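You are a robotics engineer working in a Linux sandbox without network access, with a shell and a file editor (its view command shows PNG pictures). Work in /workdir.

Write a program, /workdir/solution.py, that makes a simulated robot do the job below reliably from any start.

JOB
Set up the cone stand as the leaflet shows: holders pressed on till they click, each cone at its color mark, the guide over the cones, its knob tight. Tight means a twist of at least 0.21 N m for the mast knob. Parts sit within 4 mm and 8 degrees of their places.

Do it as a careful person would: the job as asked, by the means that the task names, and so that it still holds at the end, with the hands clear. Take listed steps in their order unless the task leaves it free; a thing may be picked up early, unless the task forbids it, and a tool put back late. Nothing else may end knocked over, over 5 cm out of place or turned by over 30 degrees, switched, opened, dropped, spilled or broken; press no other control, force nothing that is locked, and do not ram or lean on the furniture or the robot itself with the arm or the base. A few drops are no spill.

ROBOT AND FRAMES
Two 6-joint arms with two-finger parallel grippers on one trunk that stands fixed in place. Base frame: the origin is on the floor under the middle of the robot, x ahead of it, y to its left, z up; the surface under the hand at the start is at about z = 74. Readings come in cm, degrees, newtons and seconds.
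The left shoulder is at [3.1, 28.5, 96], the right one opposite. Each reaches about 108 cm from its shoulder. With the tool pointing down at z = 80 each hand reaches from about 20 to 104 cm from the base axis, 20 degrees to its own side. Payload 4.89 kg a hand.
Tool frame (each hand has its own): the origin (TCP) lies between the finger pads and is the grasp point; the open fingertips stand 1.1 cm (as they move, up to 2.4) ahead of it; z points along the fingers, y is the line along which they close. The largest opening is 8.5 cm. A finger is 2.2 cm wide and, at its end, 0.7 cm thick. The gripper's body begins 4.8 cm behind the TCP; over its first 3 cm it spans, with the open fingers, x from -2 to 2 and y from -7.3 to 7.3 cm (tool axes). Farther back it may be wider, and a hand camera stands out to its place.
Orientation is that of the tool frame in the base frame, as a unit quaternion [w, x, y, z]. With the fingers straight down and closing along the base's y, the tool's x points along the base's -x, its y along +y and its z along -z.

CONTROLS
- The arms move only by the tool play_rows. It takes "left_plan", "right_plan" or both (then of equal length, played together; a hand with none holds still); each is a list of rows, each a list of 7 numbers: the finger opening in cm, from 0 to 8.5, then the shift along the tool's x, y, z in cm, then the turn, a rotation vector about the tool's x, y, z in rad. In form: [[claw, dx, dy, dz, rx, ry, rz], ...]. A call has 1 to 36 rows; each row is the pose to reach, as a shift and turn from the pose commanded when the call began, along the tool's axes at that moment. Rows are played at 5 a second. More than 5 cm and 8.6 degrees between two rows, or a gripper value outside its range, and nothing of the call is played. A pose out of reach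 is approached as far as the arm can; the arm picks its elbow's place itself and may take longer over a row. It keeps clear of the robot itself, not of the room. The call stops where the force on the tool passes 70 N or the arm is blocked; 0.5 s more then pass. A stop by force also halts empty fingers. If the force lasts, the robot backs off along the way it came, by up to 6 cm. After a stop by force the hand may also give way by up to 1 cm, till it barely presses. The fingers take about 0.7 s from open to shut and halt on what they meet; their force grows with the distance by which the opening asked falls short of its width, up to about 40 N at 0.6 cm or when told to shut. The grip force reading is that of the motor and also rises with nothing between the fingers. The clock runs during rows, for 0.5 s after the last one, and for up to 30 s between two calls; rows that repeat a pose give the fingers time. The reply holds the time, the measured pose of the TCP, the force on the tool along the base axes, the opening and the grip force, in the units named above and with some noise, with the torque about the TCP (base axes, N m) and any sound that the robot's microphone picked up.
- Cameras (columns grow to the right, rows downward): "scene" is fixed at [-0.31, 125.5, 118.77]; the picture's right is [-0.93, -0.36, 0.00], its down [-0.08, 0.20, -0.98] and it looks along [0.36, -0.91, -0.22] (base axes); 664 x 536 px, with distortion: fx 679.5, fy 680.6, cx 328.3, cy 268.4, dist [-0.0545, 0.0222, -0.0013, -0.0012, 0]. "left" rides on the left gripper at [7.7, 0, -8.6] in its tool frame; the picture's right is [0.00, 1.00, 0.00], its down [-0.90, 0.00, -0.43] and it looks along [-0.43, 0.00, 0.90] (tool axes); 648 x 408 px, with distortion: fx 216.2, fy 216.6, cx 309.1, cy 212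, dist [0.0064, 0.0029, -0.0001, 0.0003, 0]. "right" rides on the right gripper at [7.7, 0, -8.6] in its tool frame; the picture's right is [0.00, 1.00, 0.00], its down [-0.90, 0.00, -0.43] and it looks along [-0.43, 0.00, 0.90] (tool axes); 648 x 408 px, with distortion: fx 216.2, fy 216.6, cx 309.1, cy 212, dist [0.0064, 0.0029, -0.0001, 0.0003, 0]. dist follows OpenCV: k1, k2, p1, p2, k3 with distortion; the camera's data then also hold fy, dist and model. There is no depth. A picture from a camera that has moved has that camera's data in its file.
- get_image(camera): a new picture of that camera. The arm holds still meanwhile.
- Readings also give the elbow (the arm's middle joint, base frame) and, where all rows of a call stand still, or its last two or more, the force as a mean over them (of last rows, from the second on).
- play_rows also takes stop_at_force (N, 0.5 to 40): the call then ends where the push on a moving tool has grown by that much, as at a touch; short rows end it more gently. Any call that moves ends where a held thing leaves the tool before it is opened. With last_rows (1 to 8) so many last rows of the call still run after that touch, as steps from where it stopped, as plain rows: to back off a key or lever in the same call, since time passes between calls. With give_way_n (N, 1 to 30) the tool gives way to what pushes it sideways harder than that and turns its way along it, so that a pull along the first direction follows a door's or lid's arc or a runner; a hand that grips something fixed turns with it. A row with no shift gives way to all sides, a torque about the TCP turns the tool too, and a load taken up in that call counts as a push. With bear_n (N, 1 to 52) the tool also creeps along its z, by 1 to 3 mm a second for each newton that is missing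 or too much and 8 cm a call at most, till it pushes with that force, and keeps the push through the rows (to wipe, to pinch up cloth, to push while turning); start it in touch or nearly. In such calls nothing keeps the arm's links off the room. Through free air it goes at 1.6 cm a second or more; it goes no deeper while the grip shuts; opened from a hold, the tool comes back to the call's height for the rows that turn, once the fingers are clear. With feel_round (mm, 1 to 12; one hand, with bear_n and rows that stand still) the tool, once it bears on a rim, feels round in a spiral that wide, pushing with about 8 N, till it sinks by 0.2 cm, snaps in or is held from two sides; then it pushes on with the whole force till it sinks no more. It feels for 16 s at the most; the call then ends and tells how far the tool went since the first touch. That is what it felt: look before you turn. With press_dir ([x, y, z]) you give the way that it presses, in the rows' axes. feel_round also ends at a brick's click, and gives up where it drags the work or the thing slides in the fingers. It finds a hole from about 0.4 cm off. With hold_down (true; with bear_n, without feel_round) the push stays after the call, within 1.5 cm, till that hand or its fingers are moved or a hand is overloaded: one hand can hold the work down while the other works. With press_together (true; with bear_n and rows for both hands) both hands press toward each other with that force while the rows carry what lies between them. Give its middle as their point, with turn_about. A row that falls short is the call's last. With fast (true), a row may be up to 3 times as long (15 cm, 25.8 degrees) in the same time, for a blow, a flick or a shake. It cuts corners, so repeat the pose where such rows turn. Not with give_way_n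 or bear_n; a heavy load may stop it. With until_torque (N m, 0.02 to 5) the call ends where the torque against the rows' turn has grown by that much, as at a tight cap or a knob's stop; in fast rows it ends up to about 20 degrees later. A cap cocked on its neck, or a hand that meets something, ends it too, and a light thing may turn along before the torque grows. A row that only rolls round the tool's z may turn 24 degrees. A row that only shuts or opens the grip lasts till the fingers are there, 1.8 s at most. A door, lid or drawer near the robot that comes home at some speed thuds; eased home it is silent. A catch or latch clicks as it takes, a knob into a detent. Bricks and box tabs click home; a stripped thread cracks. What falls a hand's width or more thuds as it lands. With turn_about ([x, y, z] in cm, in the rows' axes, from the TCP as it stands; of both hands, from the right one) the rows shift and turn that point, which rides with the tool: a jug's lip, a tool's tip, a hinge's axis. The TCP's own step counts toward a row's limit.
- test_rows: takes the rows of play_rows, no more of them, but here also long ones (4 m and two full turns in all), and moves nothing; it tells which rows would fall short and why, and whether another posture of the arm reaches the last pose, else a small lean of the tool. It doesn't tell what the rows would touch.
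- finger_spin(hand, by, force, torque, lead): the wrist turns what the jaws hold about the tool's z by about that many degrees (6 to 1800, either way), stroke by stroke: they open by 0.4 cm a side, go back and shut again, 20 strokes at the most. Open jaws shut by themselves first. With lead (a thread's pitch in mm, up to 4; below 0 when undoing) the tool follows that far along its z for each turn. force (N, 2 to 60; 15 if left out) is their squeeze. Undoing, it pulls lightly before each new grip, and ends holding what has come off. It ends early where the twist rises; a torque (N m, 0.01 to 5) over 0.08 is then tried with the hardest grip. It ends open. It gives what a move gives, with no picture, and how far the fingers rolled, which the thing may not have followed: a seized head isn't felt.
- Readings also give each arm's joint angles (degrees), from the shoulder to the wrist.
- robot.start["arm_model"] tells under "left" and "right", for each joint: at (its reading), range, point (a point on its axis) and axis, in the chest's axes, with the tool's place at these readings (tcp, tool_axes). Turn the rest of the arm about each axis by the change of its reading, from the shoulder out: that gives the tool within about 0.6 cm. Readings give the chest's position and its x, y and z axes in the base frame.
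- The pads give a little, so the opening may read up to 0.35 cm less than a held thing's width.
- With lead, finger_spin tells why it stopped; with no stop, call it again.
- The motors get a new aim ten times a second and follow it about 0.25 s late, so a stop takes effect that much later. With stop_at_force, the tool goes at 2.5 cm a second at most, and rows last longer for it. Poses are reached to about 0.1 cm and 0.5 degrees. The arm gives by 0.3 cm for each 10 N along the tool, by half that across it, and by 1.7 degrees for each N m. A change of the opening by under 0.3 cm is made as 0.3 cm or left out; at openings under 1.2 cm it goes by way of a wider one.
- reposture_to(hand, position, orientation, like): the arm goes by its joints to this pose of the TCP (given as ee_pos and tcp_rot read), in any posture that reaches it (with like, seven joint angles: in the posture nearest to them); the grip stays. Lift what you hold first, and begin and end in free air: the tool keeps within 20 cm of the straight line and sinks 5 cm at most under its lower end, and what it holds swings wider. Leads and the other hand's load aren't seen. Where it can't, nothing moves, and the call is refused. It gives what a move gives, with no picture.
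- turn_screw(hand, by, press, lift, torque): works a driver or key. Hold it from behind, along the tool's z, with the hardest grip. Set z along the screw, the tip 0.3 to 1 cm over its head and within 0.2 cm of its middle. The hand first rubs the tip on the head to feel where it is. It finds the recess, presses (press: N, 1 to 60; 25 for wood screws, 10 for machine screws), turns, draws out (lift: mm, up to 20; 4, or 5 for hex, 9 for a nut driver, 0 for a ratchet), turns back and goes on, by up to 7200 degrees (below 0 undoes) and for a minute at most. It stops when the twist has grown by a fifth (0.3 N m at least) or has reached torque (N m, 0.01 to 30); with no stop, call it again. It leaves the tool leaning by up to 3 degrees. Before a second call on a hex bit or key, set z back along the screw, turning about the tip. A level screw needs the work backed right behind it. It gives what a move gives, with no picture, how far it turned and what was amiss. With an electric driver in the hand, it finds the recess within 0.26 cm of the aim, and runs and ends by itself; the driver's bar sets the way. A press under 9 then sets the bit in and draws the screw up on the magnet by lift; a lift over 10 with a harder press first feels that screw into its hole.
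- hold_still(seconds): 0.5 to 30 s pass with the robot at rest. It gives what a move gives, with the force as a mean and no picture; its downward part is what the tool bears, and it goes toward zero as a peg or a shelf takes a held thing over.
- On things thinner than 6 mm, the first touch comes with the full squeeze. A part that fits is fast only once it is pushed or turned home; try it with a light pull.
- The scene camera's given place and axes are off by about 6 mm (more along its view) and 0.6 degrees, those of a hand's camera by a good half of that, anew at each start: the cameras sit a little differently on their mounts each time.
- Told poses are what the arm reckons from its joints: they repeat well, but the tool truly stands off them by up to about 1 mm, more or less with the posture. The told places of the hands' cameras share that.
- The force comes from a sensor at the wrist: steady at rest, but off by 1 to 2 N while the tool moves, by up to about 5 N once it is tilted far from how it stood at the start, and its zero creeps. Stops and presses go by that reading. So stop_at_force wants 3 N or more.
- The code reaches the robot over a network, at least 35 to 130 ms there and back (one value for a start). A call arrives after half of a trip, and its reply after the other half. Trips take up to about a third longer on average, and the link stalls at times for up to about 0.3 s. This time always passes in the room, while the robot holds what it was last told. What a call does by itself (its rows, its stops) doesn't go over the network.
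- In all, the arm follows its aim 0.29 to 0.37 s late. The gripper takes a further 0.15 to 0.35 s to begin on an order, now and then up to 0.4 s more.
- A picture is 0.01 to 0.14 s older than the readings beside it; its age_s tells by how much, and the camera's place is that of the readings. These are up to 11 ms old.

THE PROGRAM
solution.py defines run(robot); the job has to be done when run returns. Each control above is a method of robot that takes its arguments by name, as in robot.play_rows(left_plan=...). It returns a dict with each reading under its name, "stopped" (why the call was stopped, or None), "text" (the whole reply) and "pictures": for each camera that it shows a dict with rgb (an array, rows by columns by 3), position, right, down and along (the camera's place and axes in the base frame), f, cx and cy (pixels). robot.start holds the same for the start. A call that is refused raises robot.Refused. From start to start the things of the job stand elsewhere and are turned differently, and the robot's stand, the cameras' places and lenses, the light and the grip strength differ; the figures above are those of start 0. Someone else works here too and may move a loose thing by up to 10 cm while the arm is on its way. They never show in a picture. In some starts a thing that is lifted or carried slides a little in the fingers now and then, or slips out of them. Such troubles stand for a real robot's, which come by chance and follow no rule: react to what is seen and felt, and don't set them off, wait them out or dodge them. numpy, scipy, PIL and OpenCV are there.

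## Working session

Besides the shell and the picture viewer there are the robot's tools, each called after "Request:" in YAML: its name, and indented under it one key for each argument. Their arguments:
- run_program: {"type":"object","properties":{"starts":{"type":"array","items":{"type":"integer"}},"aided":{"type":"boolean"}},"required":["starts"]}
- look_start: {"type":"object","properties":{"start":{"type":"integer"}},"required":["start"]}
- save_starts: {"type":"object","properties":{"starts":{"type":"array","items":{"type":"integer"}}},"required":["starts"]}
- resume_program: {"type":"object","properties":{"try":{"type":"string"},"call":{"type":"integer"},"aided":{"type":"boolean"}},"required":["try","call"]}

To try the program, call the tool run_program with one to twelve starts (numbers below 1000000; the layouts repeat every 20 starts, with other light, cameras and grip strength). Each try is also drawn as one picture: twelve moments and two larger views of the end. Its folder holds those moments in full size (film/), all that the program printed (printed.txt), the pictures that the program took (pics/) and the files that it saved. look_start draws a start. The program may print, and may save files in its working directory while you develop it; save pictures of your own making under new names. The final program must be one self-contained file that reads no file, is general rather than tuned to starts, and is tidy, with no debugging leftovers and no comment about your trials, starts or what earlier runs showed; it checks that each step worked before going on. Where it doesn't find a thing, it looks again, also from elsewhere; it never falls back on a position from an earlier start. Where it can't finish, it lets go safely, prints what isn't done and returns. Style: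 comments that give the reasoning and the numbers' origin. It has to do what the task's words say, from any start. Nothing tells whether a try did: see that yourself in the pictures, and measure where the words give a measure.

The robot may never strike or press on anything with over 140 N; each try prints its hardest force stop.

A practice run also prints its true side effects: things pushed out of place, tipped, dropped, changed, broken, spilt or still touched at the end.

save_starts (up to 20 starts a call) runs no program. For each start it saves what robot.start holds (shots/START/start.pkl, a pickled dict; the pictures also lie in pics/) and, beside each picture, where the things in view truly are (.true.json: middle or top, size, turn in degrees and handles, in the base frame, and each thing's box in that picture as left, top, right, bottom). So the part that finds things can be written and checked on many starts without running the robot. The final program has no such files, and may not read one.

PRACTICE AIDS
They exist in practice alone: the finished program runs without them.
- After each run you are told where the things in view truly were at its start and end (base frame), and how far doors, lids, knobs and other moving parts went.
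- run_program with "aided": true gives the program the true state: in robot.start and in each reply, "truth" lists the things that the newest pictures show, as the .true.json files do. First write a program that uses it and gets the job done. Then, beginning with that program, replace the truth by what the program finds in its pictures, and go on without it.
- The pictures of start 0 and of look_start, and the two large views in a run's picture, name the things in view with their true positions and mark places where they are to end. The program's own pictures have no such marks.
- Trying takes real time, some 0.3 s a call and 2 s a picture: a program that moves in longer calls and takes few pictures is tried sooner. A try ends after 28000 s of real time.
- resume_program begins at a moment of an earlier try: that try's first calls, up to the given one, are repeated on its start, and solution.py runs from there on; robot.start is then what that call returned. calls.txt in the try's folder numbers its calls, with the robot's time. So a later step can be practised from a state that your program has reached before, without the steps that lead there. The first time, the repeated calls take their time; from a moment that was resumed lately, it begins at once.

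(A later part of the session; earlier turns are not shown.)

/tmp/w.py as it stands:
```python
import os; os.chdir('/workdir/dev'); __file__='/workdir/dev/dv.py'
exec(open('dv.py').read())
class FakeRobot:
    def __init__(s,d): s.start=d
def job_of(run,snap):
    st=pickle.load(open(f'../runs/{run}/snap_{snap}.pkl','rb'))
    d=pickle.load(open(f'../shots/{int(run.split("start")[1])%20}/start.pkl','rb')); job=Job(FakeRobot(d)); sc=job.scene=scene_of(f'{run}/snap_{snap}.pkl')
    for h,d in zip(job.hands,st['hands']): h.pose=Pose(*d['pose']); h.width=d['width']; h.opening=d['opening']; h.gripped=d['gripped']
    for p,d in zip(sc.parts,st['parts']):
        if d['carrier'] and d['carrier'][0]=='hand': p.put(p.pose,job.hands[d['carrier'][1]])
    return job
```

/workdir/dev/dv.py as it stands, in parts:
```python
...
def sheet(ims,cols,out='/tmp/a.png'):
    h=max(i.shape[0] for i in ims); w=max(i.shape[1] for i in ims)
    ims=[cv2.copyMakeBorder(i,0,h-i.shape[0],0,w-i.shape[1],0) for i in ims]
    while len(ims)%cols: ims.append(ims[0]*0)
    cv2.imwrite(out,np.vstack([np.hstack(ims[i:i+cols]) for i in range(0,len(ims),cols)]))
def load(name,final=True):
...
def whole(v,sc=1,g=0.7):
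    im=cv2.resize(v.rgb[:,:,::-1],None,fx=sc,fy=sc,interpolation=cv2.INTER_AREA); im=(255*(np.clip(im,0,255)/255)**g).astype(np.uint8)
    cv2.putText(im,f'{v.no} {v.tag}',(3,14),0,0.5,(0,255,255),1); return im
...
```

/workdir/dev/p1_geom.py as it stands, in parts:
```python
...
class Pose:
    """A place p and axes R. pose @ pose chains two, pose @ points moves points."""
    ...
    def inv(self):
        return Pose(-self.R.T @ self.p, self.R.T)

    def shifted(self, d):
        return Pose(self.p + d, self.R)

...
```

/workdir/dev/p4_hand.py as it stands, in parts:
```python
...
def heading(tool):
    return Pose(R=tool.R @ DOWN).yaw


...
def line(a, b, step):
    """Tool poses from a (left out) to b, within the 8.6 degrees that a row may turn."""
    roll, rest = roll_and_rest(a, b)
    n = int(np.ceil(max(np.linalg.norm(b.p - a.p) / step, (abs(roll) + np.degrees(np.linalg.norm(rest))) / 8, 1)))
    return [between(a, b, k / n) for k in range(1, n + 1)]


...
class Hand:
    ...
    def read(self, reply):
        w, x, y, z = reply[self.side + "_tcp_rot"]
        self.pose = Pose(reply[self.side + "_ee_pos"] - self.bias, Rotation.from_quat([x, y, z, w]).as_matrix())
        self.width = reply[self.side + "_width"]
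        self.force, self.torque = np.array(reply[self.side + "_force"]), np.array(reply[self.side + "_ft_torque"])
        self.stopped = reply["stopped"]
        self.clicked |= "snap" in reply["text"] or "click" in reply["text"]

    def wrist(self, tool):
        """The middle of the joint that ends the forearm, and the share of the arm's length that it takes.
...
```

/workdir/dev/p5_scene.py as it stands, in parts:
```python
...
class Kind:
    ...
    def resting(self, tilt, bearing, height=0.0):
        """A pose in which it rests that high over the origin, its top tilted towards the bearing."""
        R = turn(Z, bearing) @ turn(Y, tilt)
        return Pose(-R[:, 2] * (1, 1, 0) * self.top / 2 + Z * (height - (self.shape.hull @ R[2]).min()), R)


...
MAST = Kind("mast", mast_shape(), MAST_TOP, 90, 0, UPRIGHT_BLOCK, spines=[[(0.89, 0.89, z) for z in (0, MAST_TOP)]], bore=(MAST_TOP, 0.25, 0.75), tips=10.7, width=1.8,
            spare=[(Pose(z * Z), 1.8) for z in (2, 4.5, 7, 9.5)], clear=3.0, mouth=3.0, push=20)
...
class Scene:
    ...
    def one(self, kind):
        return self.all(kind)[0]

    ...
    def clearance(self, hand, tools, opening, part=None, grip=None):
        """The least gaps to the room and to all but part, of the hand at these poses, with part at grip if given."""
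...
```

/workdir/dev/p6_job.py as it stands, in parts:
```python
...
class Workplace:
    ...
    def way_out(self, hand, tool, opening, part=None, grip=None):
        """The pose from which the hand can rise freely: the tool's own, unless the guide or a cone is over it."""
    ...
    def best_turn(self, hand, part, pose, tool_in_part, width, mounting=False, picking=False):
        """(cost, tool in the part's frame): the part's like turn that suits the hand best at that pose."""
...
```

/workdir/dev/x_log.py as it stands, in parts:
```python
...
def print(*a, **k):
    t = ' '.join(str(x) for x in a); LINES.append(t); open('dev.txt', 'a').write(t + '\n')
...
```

Request:
run_program:
  starts: [15,17,3,9]
  aided: true

```text
start 15: the program ran to its end; ended at 2298 s after 1175 calls; force stops 0; side effects: none; picture: runs/033_start15/film.png
truly, at the start (base frame, cm): cone stand base middle [78.0, 6.0, 78.7], turned -90.0 degrees; thread cone middle [77.6, 46.5, 80.6], turned 52.0 degrees; thread cone middle [60.7, 30.4, 80.6], turned -168.0 degrees; thread cone middle [72.9, 28.1, 80.6], turned -176.0 degrees; thread cone middle [65.1, 46.9, 80.6], turned 71.0 degrees; lower mast middle [82.0, -16.0, 81.9], turned -90.0 degrees; mast rod middle [82.0, -24.0, 82.7], turned -90.0 degrees; thread guide middle [62.5, 6.0, 77.0], turned -90.0 degrees; cone holder middle [66.4, -20.8, 77.1], turned 72.0 degrees; cone holder middle [59.2, -34.8, 77.1], turned -101.0 degrees; cone holder middle [75.2, -21.6, 77.1], turned -152.0 degrees; cone holder middle [75.6, -31.5, 77.1], turned -50.0 degrees; mast knob middle [69.4, -13.0, 75.8], turned -19.0 degrees; cone stand board middle [71.5, 6.0, 75.6], turned -90.0 degrees
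truly, at the end (base frame, cm): cone stand base middle [78.0, 6.0, 78.7], turned -90.0 degrees; thread cone middle [76.3, 17.2, 82.7], turned 51.0 degrees; thread cone middle [76.2, 9.7, 82.7], turned 107.0 degrees; thread cone middle [76.2, 2.3, 82.7], turned -134.0 degrees; thread cone middle [76.2, -5.2, 82.7], turned 51.0 degrees; lower mast middle [82.6, 6.0, 83.5], turned -180.0 degrees; mast rod middle [82.5, 6.0, 95.3], turned -90.0 degrees; thread guide middle [81.8, 1.7, 80.8], turned -76.0 degrees; cone holder middle [76.2, 9.8, 78.7], turned 101.0 degrees; cone holder middle [76.2, -5.2, 78.7], turned -76.0 degrees; cone holder middle [76.2, 17.3, 78.7], turned -122.0 degrees; cone holder middle [76.2, 2.2, 78.7], turned -18.0 degrees; mast knob middle [69.4, -13.0, 75.8], turned -19.0 degrees
pecks 0 0 0 0 0 0 0 0 0 0 
Trouble with the mast: no free way for the right hand.
Trouble with the mast: no free way for the right hand.
Trouble with the mast: no free way for the right hand.
Trouble with the mast: it lies otherwise than it seemed from afar.
Trouble with the rod: DROPPED at [ 82. -24.  94.].
Trouble with the guide: DROPPED at [ 83.   2. 107.].
Trouble with the guide: it isn't where it was.
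Trouble with the guide: it isn't where it was.
Stopping: not found: guide.
Not in place: guide, knob

start 17: the program ran to its end; ended at 1037 s after 664 calls; force stops 4, the hardest at 81 N; side effects: none; picture: runs/033_start17/film.png
truly, at the start (base frame, cm): cone stand base middle [68.4, 11.0, 78.7], turned -90.0 degrees; thread cone middle [70.4, 48.8, 80.6], turned 25.0 degrees; thread cone middle [50.9, 34.7, 80.6], turned -105.0 degrees; thread cone middle [69.6, 37.9, 80.6], turned -59.0 degrees; thread cone middle [54.3, 48.0, 80.6], turned -76.0 degrees; lower mast middle [72.5, -11.0, 81.9], turned -90.0 degrees; mast rod middle [72.5, -19.0, 82.7], turned -90.0 degrees; thread guide middle [52.8, 10.9, 77.0], turned -90.0 degrees; cone holder middle [48.9, -15.3, 77.1], turned -11.0 degrees; cone holder middle [47.4, -30.2, 77.1], turned 177.0 degrees; cone holder middle [62.6, -12.8, 77.1], turned -167.0 degrees; cone holder middle [64.4, -29.5, 77.1], turned 178.0 degrees; mast knob middle [54.4, -7.6, 75.8], turned 90.0 degrees; cone stand board middle [61.8, 11.0, 75.6], turned -90.0 degrees
truly, at the end (base frame, cm): cone stand base middle [74.7, 8.3, 78.7], turned -112.0 degrees; thread cone middle [77.4, 19.3, 82.6], turned 0.0 degrees; thread cone middle [74.7, 12.4, 82.7], turned 152.0 degrees; thread cone middle [71.7, 5.5, 82.7], turned -126.0 degrees; thread cone middle [68.8, -1.4, 82.8], turned -54.0 degrees; lower mast middle [79.1, 6.5, 83.3], turned 68.0 degrees; mast rod middle [79.7, 6.4, 95.1], turned -112.0 degrees; thread guide middle [52.9, 10.9, 77.0], turned -90.0 degrees; cone holder middle [74.4, 12.4, 78.8], turned -63.0 degrees; cone holder middle [68.7, -1.4, 78.9], turned 126.0 degrees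; cone holder middle [77.2, 19.3, 78.7], turned 166.0 degrees; cone holder middle [71.6, 5.5, 78.8], turned 126.0 degrees; mast knob middle [54.5, -7.6, 75.8], turned 90.0 degrees
pecks 0 0 0 0 0 0 0 0 0 0 
Trouble with the rod: the rod doesn't go home.
Trouble with the rod: stopped in row 4 (right hand): the force on the tool passed its limit at 70 N (the readi
Trouble with the rod: the left hand fell short.
Trouble with the rod: stopped in row 2 (left hand): the force on the tool passed its limit at 71 N (the readin
Trouble with the rod: the left hand fell short.
Trouble with the rod: stopped in row 6 (left hand): the force on the tool passed its limit at 81 N (the readin
Trouble with the rod: the left hand fell short.
Trouble with the rod: stopped in row 2 (left hand): the force on the tool passed its limit at 70 N (the readin
Stopping: the rod couldn't be fitted.
Not in place: guide, cone, cone, cone, cone, mast, rod, knob

start 3: the program ran to its end; ended at 1327 s after 794 calls; force stops 0; side effects: none; picture: runs/033_start3/film.png
truly, at the start (base frame, cm): cone stand base middle [67.8, -2.4, 78.7], turned -90.0 degrees; thread cone middle [65.2, 37.8, 80.6], turned -118.0 degrees; thread cone middle [48.3, 20.9, 80.6], turned -25.0 degrees; thread cone middle [66.1, 22.6, 80.6], turned -7.0 degrees; thread cone middle [53.7, 34.1, 80.6], turned 58.0 degrees; lower mast middle [71.9, -24.4, 81.9], turned -90.0 degrees; mast rod middle [72.0, -32.4, 82.7], turned -90.0 degrees; thread guide middle [52.3, -2.5, 77.0], turned -90.0 degrees; cone holder middle [45.5, -27.7, 77.1], turned -64.0 degrees; cone holder middle [46.1, -42.7, 77.1], turned 74.0 degrees; cone holder middle [59.7, -27.3, 77.1], turned 14.0 degrees; cone holder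 middle [58.3, -40.4, 77.1], turned 14.0 degrees; mast knob middle [47.3, -19.1, 75.8], turned -160.0 degrees; cone stand board middle [61.3, -2.5, 75.6], turned -90.0 degrees
truly, at the end (base frame, cm): cone stand base middle [67.8, -2.4, 78.7], turned -90.0 degrees; thread cone middle [66.0, 8.9, 82.7], turned 38.0 degrees; thread cone middle [66.0, 1.4, 82.7], turned -70.0 degrees; thread cone middle [66.0, -6.3, 82.7], turned -52.0 degrees; thread cone middle [66.1, -13.6, 82.7], turned 13.0 degrees; lower mast middle [72.2, -2.4, 83.5], turned 0.0 degrees; mast rod middle [71.8, -2.4, 95.3], turned -180.0 degrees; thread guide middle [68.7, -2.4, 100.7], turned -90.0 degrees; cone holder middle [66.0, 1.3, 78.7], turned -96.0 degrees; cone holder middle [66.0, -13.7, 78.7], turned 44.0 degrees; cone holder middle [65.9, 8.8, 78.7], turned 0.0 degrees; cone holder middle [66.0, -6.2, 78.7], turned -16.0 degrees; mast knob middle [71.5, -2.4, 102.8], turned -175.0 degrees
pecks 0 0 0 0 0 0 0 0 0 1 2 3 4 0 0 0 
Trouble with the holder: DROPPED at [ 58. -20.  81.].
Trouble with the cone: DROPPED at [60. 28. 88.].
Trouble with the mast: DROPPED at [ 72. -10.  93.].
Trouble with the rod: DROPPED at [ 72. -22.  99.].
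Trouble with the guide: DROPPED at [62. -5. 98.].
Trouble with the knob: DROPPED at [ 59.  -9. 102.].
The stand is set up.

start 9: the program ran to its end; ended at 1678 s after 1000 calls; force stops 0; side effects: none; picture: runs/033_start9/film.png
truly, at the start (base frame, cm): cone stand base middle [72.5, -1.6, 78.7], turned -91.0 degrees; thread cone middle [75.5, 30.2, 80.6], turned 176.0 degrees; thread cone middle [52.3, 21.4, 80.6], turned -43.0 degrees; thread cone middle [73.6, 18.7, 80.6], turned 91.0 degrees; thread cone middle [64.6, 36.7, 80.6], turned -81.0 degrees; lower mast middle [76.0, -23.7, 81.9], turned -91.0 degrees; mast rod middle [75.9, -31.7, 82.7], turned -91.0 degrees; thread guide middle [56.9, -1.3, 77.0], turned -91.0 degrees; cone holder middle [55.4, -28.3, 77.1], turned 89.0 degrees; cone holder middle [52.4, -36.0, 77.1], turned 168.0 degrees; cone holder middle [62.0, -33.4, 77.1], turned -102.0 degrees; cone holder middle [72.8, -42.5, 77.1], turned 23.0 degrees; mast knob middle [60.3, -22.1, 75.8], turned 16.0 degrees; cone stand board middle [65.9, -1.5, 75.6], turned -91.0 degrees
truly, at the end (base frame, cm): cone stand base middle [72.5, -1.6, 78.7], turned -91.0 degrees; thread cone middle [70.9, 9.7, 82.7], turned 180.0 degrees; thread cone middle [70.7, 2.1, 82.7], turned -82.0 degrees; thread cone middle [70.6, -5.2, 82.7], turned 136.0 degrees; thread cone middle [70.6, -12.8, 82.7], turned -36.0 degrees; lower mast middle [77.1, -1.7, 83.5], turned -91.0 degrees; mast rod middle [77.1, -1.7, 95.3], turned -91.0 degrees; thread guide middle [60.8, -5.1, 75.7], turned -92.0 degrees; cone holder middle [70.9, 9.7, 78.7], turned 89.0 degrees; cone holder middle [70.6, -5.4, 78.7], turned -151.0 degrees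; cone holder middle [70.8, 2.2, 78.7], turned -80.0 degrees; cone holder middle [70.5, -12.8, 78.7], turned 54.0 degrees; mast knob middle [60.3, -22.1, 75.8], turned 16.0 degrees
pecks 0 0 0 0 0 0 0 0 0 0 
Trouble with the guide: there is no free grip on it.
Trouble with the guide: there is no free grip on it.
Trouble with the guide: there is no free grip on it.
Trouble with the guide: there is no free grip on it.
Trouble with the guide: there is no free grip on it.
Trouble with the guide: there is no free grip on it.
Trouble with the guide: there is no free grip on it.
Trouble with the guide: there is no free grip on it.
Stopping: the guide couldn't be fitted.
Not in place: guide, knob
```

```bash
cd /workdir/runs/033_start17 && awk '/MOUNT rod/{f=1} f' dev.txt | grep -v "^   turn\|measure base\|ends" | cut -c1-175 | head -64
```

```text
MOUNT rod [ 72.419 -19.012  74.883]
   track rod 0.83 [ 72.518 -18.976  74.882] 1.5 0.1 104
   plan 1.2 False
   pick rod right heading 1 lean 10 tool tilt 10
   track rod 0.81 [ 72.467 -19.023  74.891] 0.6 0.2 104
   track rod 0.82 [ 72.477 -18.999  74.893] 0.9 0.2 106
Trouble with the rod: stopped in row 3 (right hand): the held thing left the tool.
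SNAP free_hands  call 465 cpu 113
   measure cone 0.9 moved [ 0.004 -0.014  0.003] top [66.617 -0.386 88.387] yaw 0.1 tilt 0.2 109
   measure cone 0.9 moved [-0.027  0.004 -0.011] top [66.515 14.682 88.394] yaw 0.1 tilt 0.2 109
   measure holder 0.21 moved [-0.089 -0.054 -0.004] top [66.563  7.091 80.967] yaw 0.1 tilt 0.1 109
   measure cone 0.87 moved [-0.018  0.023  0.001] top [66.624  7.198 88.388] yaw 0.1 tilt 0.2 109
   measure cone 0.88 moved [-0.02   0.039 -0.015] top [66.533 22.206 88.387] yaw 0.1 tilt 0.3 109
   measure mast 0.89 moved [-0.131  0.054  0.005] top [72.963 10.971 90.451] yaw -0.6 tilt 0.3 109
   stock rod 0 0.7 [ 72.489 -19.027  74.915] 0 0 [0.7] 113
   truth rod off [-0. -0. -0.] tilt 0 at [72.5, -19.0, 82.7]
   take_stock ['rod'] True 12 s
SNAP mount rod call 494 cpu 127
MOUNT rod [ 72.489 -19.027  74.915]
   track rod 0.82 [ 72.51  -18.974  74.912] 2.3 0.1 114
   plan 1.19 False
   pick rod right heading 2 lean 10 tool tilt 10
   track rod 0.79 [ 72.483 -19.003  74.888] 1.5 0.2 114
   track rod 0.77 [ 72.494 -18.996  74.89 ] 2.4 0.2 116
Trouble with the rod: DROPPED at [ 72. -19.  94.].
SNAP free_hands  call 508 cpu 128
   measure cone 0.88 moved [-0.063  0.017  0.005] top [66.609 -0.393 88.389] yaw 0.2 tilt 0.4 119
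   measure cone 0.91 moved [0.022 0.005 0.013] top [66.507 14.67  88.409] yaw 0.2 tilt 0.0 119
   measure cone 0.9 moved [-0.005 -0.023  0.004] top [66.615  7.186 88.402] yaw 0.2 tilt 0.2 119
   measure cone 0.9 moved [ 0.008 -0.039  0.02 ] top [66.518 22.197 88.418] yaw 0.2 tilt 0.4 119
   measure mast 0.82 moved [ 0.022  0.007 -0.   ] top [72.933 10.968 90.466] yaw 0.8 tilt 0.2 119
   stock rod 0 0.71 [ 72.457 -19.028  74.923] 1 0 [0.71] 123
   truth rod off [-0. -0. -0.] tilt 0 at [72.5, -19.0, 82.7]
   take_stock ['rod'] True 11 s
SNAP mount rod call 537 cpu 142
MOUNT rod [ 72.457 -19.028  74.923]
   track rod 0.83 [ 72.501 -18.974  74.921] 2.8 0.1 124
   plan 1.17 False
   pick rod right heading 3 lean 10 tool tilt 10
   track rod 0.79 [ 72.474 -19.006  74.894] 1.4 0.1 124
   track rod 0.79 [ 72.467 -19.02   74.896] 1.8 0.1 126
   grip rod 0 0.77 pad [ 0.011 -0.009  0.009] foot [ 0.003 -0.087  0.01 ] rot [ 0.289 -0.032 -0.221] w 1.19 130
   grip rod 0.1 0.8 pad [-0.038 -0.011 -0.119] foot [-0.004 -0.092 -0.126] rot [ 0.343  0.146 -0.02 ] w 1.19 130
   measure mast 0.73 moved [ 0.035 -0.012  0.001] top [72.868 10.981 90.453] yaw 0.2 tilt 0.1 130
   peck 0 sunk 0.99 off [0.017 0.012] [ 1.  -0.4 -0.8] None
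   press 20 left [0.142 0.023 0.376] [ 0.4 -1.1 19.6] False
   press 20 left [0.142 0.023 0.376] [ 0.1 -0.7 19.2] False
   press 26.0 left [0.205 0.063 0.398] [ 0.3 -1.2 26.1] False
   press 32.0 left [0.344 0.125 0.341] [ 1.  -0.7 32.3] False
Trouble with the rod: the rod doesn't go home.
SNAP free_hands  call 566 cpu 144
Trouble with the rod: stopped in row 4 (right hand): the force on the tool passed its limit at 70 N (the readings are from after the stop).
SNAP free_hands  call 569 cpu 144
   measure cone 0.39 moved [-0.026 -0.094 -0.029] top [66.402 -0.538 88.36 ] yaw 0.4 tilt 0.6 132
   measure cone 0.24 moved [0.141 0.071 0.006] top [66.615 -0.662 88.364] yaw 0.4 tilt 1.4 133
   measure cone 0.23 moved [0.039 0.005 0.011] top [66.399 -0.734 88.368] yaw 0.3 tilt 1.6 135
   measure cone 0.2 moved [0.174 0.138 0.004] top [66.564 -0.552 88.362] yaw 0.4 tilt 1.3 137
   measure cone 0.21 moved [ 0.16   0.003 -0.028] top [66.643 14.497 88.372] yaw 0.4 tilt 0.9 132
   measure cone 0.14 moved [ 0.113 -0.029 -0.029] top [66.577 14.545 88.373] yaw 0.4 tilt 0.5 138
   measure cone 0.19 moved [ 0.088  0.011 -0.031] top [66.5   14.712 88.371] yaw 0.4 tilt 0.3 140
   measure cone 0.12 moved [ 0.09  -0.068 -0.027] top [66.585 14.612 88.375] yaw 0.4 tilt 0.1 142
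   measure cone 0.19 moved [ 0.032  0.012 -0.019] top [66.674  7.061 88.373] yaw 0.4 tilt 0.6 132
   measure cone 0.39 moved [ 0.061  0.036 -0.018] top [66.806  7.167 88.373] yaw 0.4 tilt 0.9 143
   measure cone 0.24 moved [ 0.049  0.02  -0.003] top [66.872  7.292 88.37 ] yaw 0.4 tilt 1.1 145
```

View /workdir/runs/033_start17/film.png

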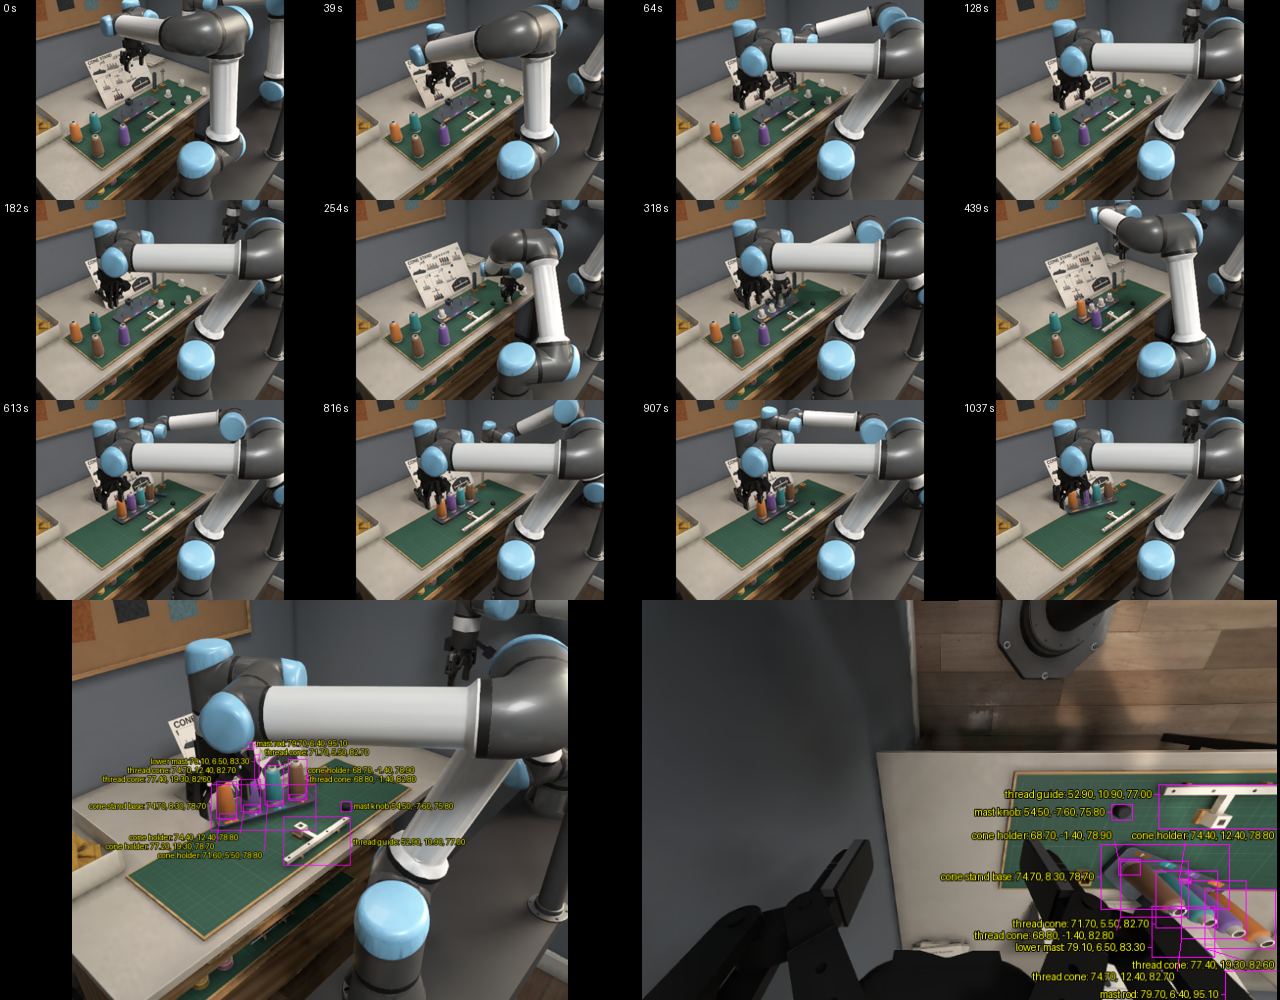

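```bash
cd /workdir/runs/033_start15 && awk '/MOUNT mast/{f=1} f' dev.txt | grep -v "^   turn\|measure\|ends" | cut -c1-175 | grep -v "^   grip\|^   track" | head -62; echo; cd ../033_start9; awk '/MOUNT guide/{f=1} f' dev.txt | grep -v "^   turn\|measure" | cut -c1-175 | head -22
```

```text
MOUNT mast [ 82.039 -16.027  75.003]
   plan 1.29 False
   pick mast right heading -1 lean 10 tool tilt 10
Trouble with the mast: DROPPED at [82. -1. 94.].
SNAP free_hands  call 414 cpu 101
   stock mast 3 0.51 [85.652 -5.694 75.652] -24 91 [0.45 0.45 0.39 0.51 0.42 0.43 0.42 0.51 0.4  0.36] 105
   truth mast off [-2.6  9.3 -3.9] tilt 57 at [88.3, -8.0, 79.5]
   take_stock ['mast'] True 21 s
SNAP mount mast call 442 cpu 126
MOUNT mast [85.652 -5.694 75.652]
   plan inf (array([ 72.686, -27.213,  75.901]), 90)
   pick mast right heading -90 lean 90 tool tilt 0
Trouble with the mast: it lies otherwise than it seemed from afar.
SNAP free_hands  call 466 cpu 151
   stock mast 2 0.82 [93.958 -9.841 83.397] -31 122 [0.34 0.57 0.53 0.36 0.37 0.41 0.82 0.82 0.33 0.52 0.35 0.35 0.38] 116
   truth mast off [ 0.  -0.   0.1] tilt 57 at [88.3, -8.0, 79.5]
   take_stock ['mast'] True 20 s
SNAP mount mast call 494 cpu 177
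MOUNT mast [93.958 -9.841 83.397]
   plan inf (array([ 70.636, -22.263,  75.901]), 90)
   pick mast right heading 162 lean 90 tool tilt 32
Trouble with the mast: no free way for the right hand.
SNAP free_hands  call 518 cpu 199
SNAP mount mast call 554 cpu 202
MOUNT mast [93.965 -9.876 83.344]
   plan inf (array([ 70.636, -22.263,  75.901]), 90)
   pick mast right heading 162 lean 90 tool tilt 32
Trouble with the mast: no free way for the right hand.
SNAP free_hands  call 575 cpu 217
SNAP mount mast call 611 cpu 221
MOUNT mast [93.988 -9.878 83.321]
   plan inf (array([ 70.636, -22.263,  75.901]), 90)
   pick mast right heading 162 lean 90 tool tilt 32
Trouble with the mast: no free way for the right hand.
SNAP free_hands  call 632 cpu 236
SNAP mount mast call 668 cpu 240
MOUNT mast [93.845 -9.938 83.505]
   plan inf (array([ 70.636, -22.263,  75.901]), 90)
   pick mast right heading 159 lean 90 tool tilt 34
   plan 4.47 False
   pick mast right heading 45 lean 40 tool tilt 50
Trouble with the mast: it lies otherwise than it seemed from afar.
SNAP free_hands  call 713 cpu 259
SNAP mount mast call 741 cpu 262
MOUNT mast [ 60.671 -32.149  75.91 ]
   plan inf (array([ 72.686, -27.213,  75.901]), 90)
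   pick mast right heading -135 lean 90 tool tilt 0
   plan 5.12 False
   pick mast left heading 0 lean 70 tool tilt 20
   peck 0 sunk 1.06 off [ 0.026 -0.003] [0.5 0.5 0.6] None
   press 20 left [ 0.099 -0.027 -0.034] [-0.2  0.6 18.5] False
SNAP mount rod call 808 cpu 280
MOUNT rod [ 81.945 -23.917  75.011]
   plan 1.84 False
   pick rod right heading 1 lean 20 tool tilt 20
Trouble with the rod: DROPPED at [ 82. -24.  94.].
SNAP free_hands  call 824 cpu 281
   stock rod 3 0.7 [ 82.026 -24.007  75.044] -1 0 [0.7  0.35 0.52 0.36 0.7  0.43 0.43 0.39 0.34 0.33] 197
   truth rod off [-0.1  0.   0.1] tilt 0 at [82.1, -24.0, 82.7]
   take_stock ['rod'] True 29 s
SNAP mount rod call 853 cpu 313
MOUNT rod [ 82.026 -24.007  75.044]

MOUNT guide [59.9   -1.345 75.924]
   track guide 0.91 [59.893 -1.372 75.93 ] -0.9 0.0 141
   ends guide 0.49 141
   plan 2.19 False
   pick guide right heading -1 lean 10 tool tilt 10
   track guide 0.89 [59.917 -1.331 75.924] -0.9 0.0 141
   ends guide 0.59 141
   track guide 0.91 [59.929 -1.319 75.923] -0.9 0.0 143
   ends guide 0.71 143
   HEARD 597 heard: thud, thud, thud
Trouble with the guide: DROPPED at [ 72.  -5. 104.].
SNAP free_hands  call 598 cpu 355
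   on seat 0.14 [0.082 0.089 0.064]
   track base 0.74 [70.752 -1.575 74.928] -1.1 0.1 154
   stock guide 3 0.69 [58.001 -5.004 74.989] 178 0 [0.37 0.69 0.34 0.4 ] 154
   ends guide 0.0 154
   truth guide off [-2.8  0.1  0.4] tilt 170 at [60.8, -5.1, 75.7]
   take_stock ['guide'] True 51 s
SNAP mount guide call 642 cpu 413
MOUNT guide [58.001 -5.004 74.989]
   track guide 0.74 [58.042 -4.987 74.989] 178.4 0.0 155
   ends guide -0.06 155
```

```bash
cd /workdir/runs/033_start15 && awk '/MOUNT guide/{f=1} f' dev.txt | grep -v "^   turn\|measure" | cut -c1-185 | grep -v "^   grip\|track base\|track knob\|ends False" | head -36; echo; cd ../033_start9; awk '/SNAP mount guide call 642/{f=1} f' dev.txt | grep -v "^   turn\|measure" | cut -c1-175 | head -14; cat > /tmp/g3.py <<'E'
exec(open('/tmp/w.py').read())
ims=[]
V=load('033_start15'); 
k=[v.no for v in V if v.tag=='look_at<look_round']; print(k[-24:])
A=[v for v in V if v.no in (103,105)]+[V[k[-1]],V[k[-3]]]
ims+=[whole(v) for v in A]
del V
V=load('033_start9'); ims+=[whole(V[153]),whole(V[155])]
sheet(ims,2)
E
python3 /tmp/g3.py
```

```text
MOUNT guide [65.416  5.985 76.04 ]
   track guide 0.91 [65.398  6.02  76.042] 0.2 0.0 205
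   ends guide 0.45 205
   plan 2.31 False
   pick guide left heading 0 lean 10 tool tilt 10
   track guide 0.92 [65.388  6.006 76.014] 0.2 0.0 205
   ends guide 0.57 205
   track guide 0.91 [65.4    6.016 76.03 ] 0.2 0.0 207
   ends guide 0.7 207
   HEARD 900 heard: thud
Trouble with the guide: DROPPED at [ 83.   2. 107.].
SNAP free_hands  call 901 cpu 318
   on seat 0.12 [-0.015 -0.014  0.978]
   stock guide 3 0.46 [80.72   1.396 77.926] 14 90 [0.46 0.45 0.39 0.33 0.39] 221
   ends guide 0.03 221
   truth guide off [-0.  -0.  -2.9] tilt 90 at [81.8, 1.7, 80.8]
   take_stock ['guide'] True 41 s
SNAP mount guide call 950 cpu 365
MOUNT guide [80.72   1.396 77.926]
   track guide 0.4 [80.706  1.374 77.87 ] 13.2 90.6 224
   ends guide 0.07 224
Trouble with the guide: it isn't where it was.
SNAP free_hands  call 964 cpu 368
   on seat 0.12 [-0.058 -0.085 -0.221]
   take_stock ['guide'] False 43 s
   unfound guide [([81.8, 1.7, 80.8], 90)]
   take_stock ['guide'] False 58 s
   unfound guide [([81.8, 1.7, 80.8], 90)]
   stock guide 3 0.46 [ 78.361 -13.462  88.35 ] -139 62 [0.34 0.38 0.38 0.46 0.39 0.34 0.35 0.36 0.37 0.36] 246
   ends guide 0.0 246
   truth guide off [ -2.5 -15.2   8.1] tilt 90 at [81.8, 1.7, 80.8]
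   take_stock ['guide'] True 63 s
SNAP mount guide call 1058 cpu 541
MOUNT guide [ 78.361 -13.462  88.35 ]
   track guide 0.06 [ 78.36  -13.49   88.228] -138.7 61.5 252
Trouble with the guide: it isn't where it was.

SNAP mount guide call 642 cpu 413
MOUNT guide [58.001 -5.004 74.989]
   track guide 0.74 [58.042 -4.987 74.989] 178.4 0.0 155
   ends guide -0.06 155
   plan inf None
Trouble with the guide: there is no free grip on it.
SNAP free_hands  call 646 cpu 428
   track base 0.75 [70.746 -1.568 74.916] -1.0 0.1 164
   track guide 0.8 [58.111 -5.01  77.251] -1.5 170.9 164
   ends guide 0.16 164
SNAP mount guide call 677 cpu 435
MOUNT guide [58.111 -5.01  77.251]
   track guide 0.82 [58.108 -5.008 77.294] -2.6 170.7 167
   ends guide 0.26 167
[194, 195, 196, 197, 214, 215, 216, 217, 218, 219, 220, 221, 230, 231, 232, 233, 234, 235, 236, 237, 258, 259, 260, 261]
```

View /tmp/a.png

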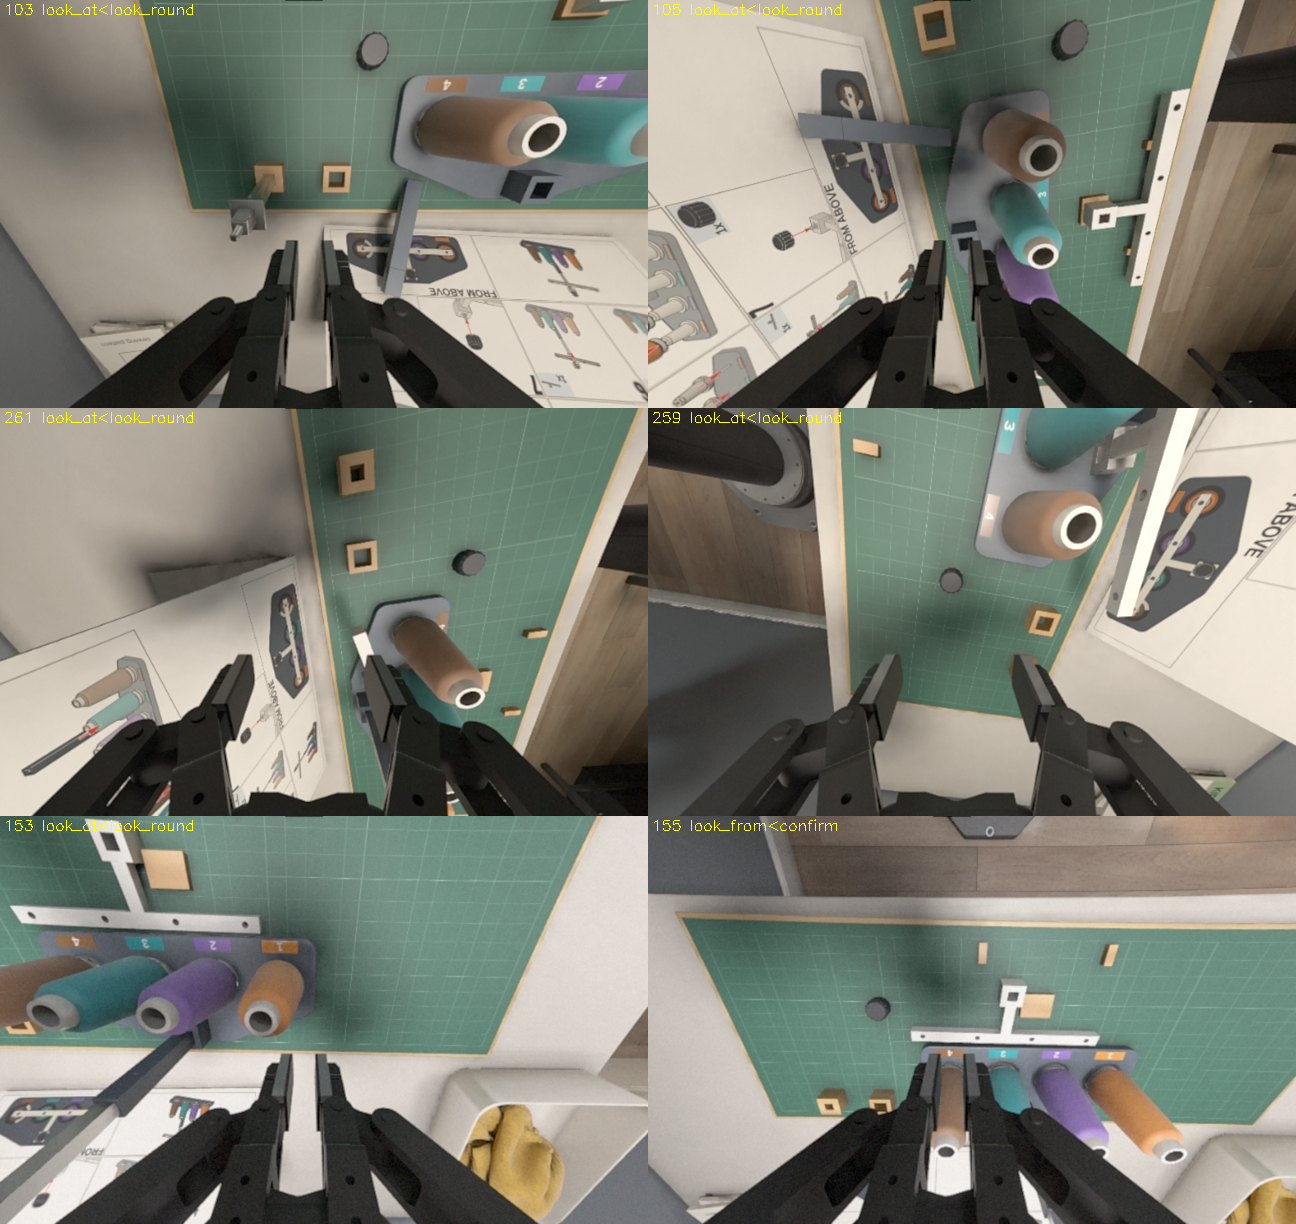

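```bash
cd /workdir/dev && cat > /tmp/g2.py <<'E'
exec(open('/tmp/w.py').read())
job=job_of('033_start15',518); sc=job.scene; hand=job.hands[1]; part=sc.one(MAST); print(hand.pose.p,heading(hand.pose),180-hand.pose.tilt,hand.wrist(hand.pose)[1],part.carrier is hand)
load_=(hand.width,part,part.local)
first=job.way_out(hand,hand.pose,*load_); print('first',first and first.p, sc.clearance(hand,[hand.pose],*load_))
for dz in range(0,26,3): t=hand.pose.shifted(dz*Z); print(dz,round(hand.wrist(t)[1],3),np.round(sc.clearance(hand,[t],*load_),2))
for a in range(0,360,45):
    pose=MAST.resting(90,a).shifted((0,0,0)); 
    if np.allclose((pose.p+np.array((75.6,-27.2,75)))[:2],(70.636,-22.263),atol=1): 
        pose=Pose((70.636,-22.263,75.901),pose.R); c,g=job.best_turn(hand,part,pose.shifted(.25*Z),part.local.inv(),hand.width); goal=(pose@g).shifted(3.5*Z); print(a,c,goal.p,heading(goal),180-goal.tilt)
        print([round(hand.wrist(t)[1],2) for t in line(hand.pose.shifted(6*Z),goal.shifted(10*Z),3)])
E
python3 /tmp/g2.py
```

```text
[89.594 -8.423 82.018] 162.0389791397499 32.74336438633446 0.8637380347122315 True
first [89.594 -8.423 82.018] (np.float64(-0.5187437134017969), np.float64(0.5639127939416522))
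0 0.864 [-0.52  0.56]
3 0.865 [0.78 1.56]
6 0.869 [2.07 3.47]
9 0.873 [3.37 3.77]
12 0.88 [4.67 4.07]
15 0.888 [5.96 4.76]
18 0.897 [7.26 5.59]
21 0.907 [8.55 7.65]
24 0.919 [ 9.85 10.65]Traceback (most recent call last):
  File "/tmp/g2.py", line 9, in <module>
    pose=Pose((70.636,-22.263,75.901),pose.R); c,g=job.best_turn(hand,part,pose.shifted(.25*Z),part.local.inv(),hand.width); goal=(pose@g).shifted(3.5*Z); print(a,c,goal.p,heading(goal),180-goal.tilt)
                                                                                                                                   ~~~~^~
  File "<string>", line 55, in __matmul__
ValueError: matmul: Input operand 0 does not have enough dimensions (has 0, gufunc core with signature (n?,k),(k,m?)->(n?,m?) requires 1)
```

```bash
cd /workdir/dev && cat > /tmp/g2.py <<'E'
exec(open('/tmp/w.py').read())
job=job_of('033_start15',518); sc=job.scene; hand=job.hands[1]; part=sc.one(MAST)
for a in range(0,360,45):
    pose=Pose((70.636,-22.263,75.901),MAST.resting(90,a).R); c,g=job.best_turn(hand,part,pose.shifted(.25*Z),part.local.inv(),hand.width)
    if g is None or a not in (270,315): print(a,c); continue
    goal=(pose@g).shifted(3.5*Z); print(a,c,goal.p,heading(goal),180-goal.tilt)
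    L=line(hand.pose.shifted(6*Z),goal.shifted(10*Z),3)
    print([round(float(hand.wrist(t)[1]),2) for t in L]); print([round(heading(t)) for t in L])
E
python3 /tmp/g2.py
```

```text
0 inf
45 inf
90 inf
135 inf
180 inf
225 inf
270 inf
315 inf
```

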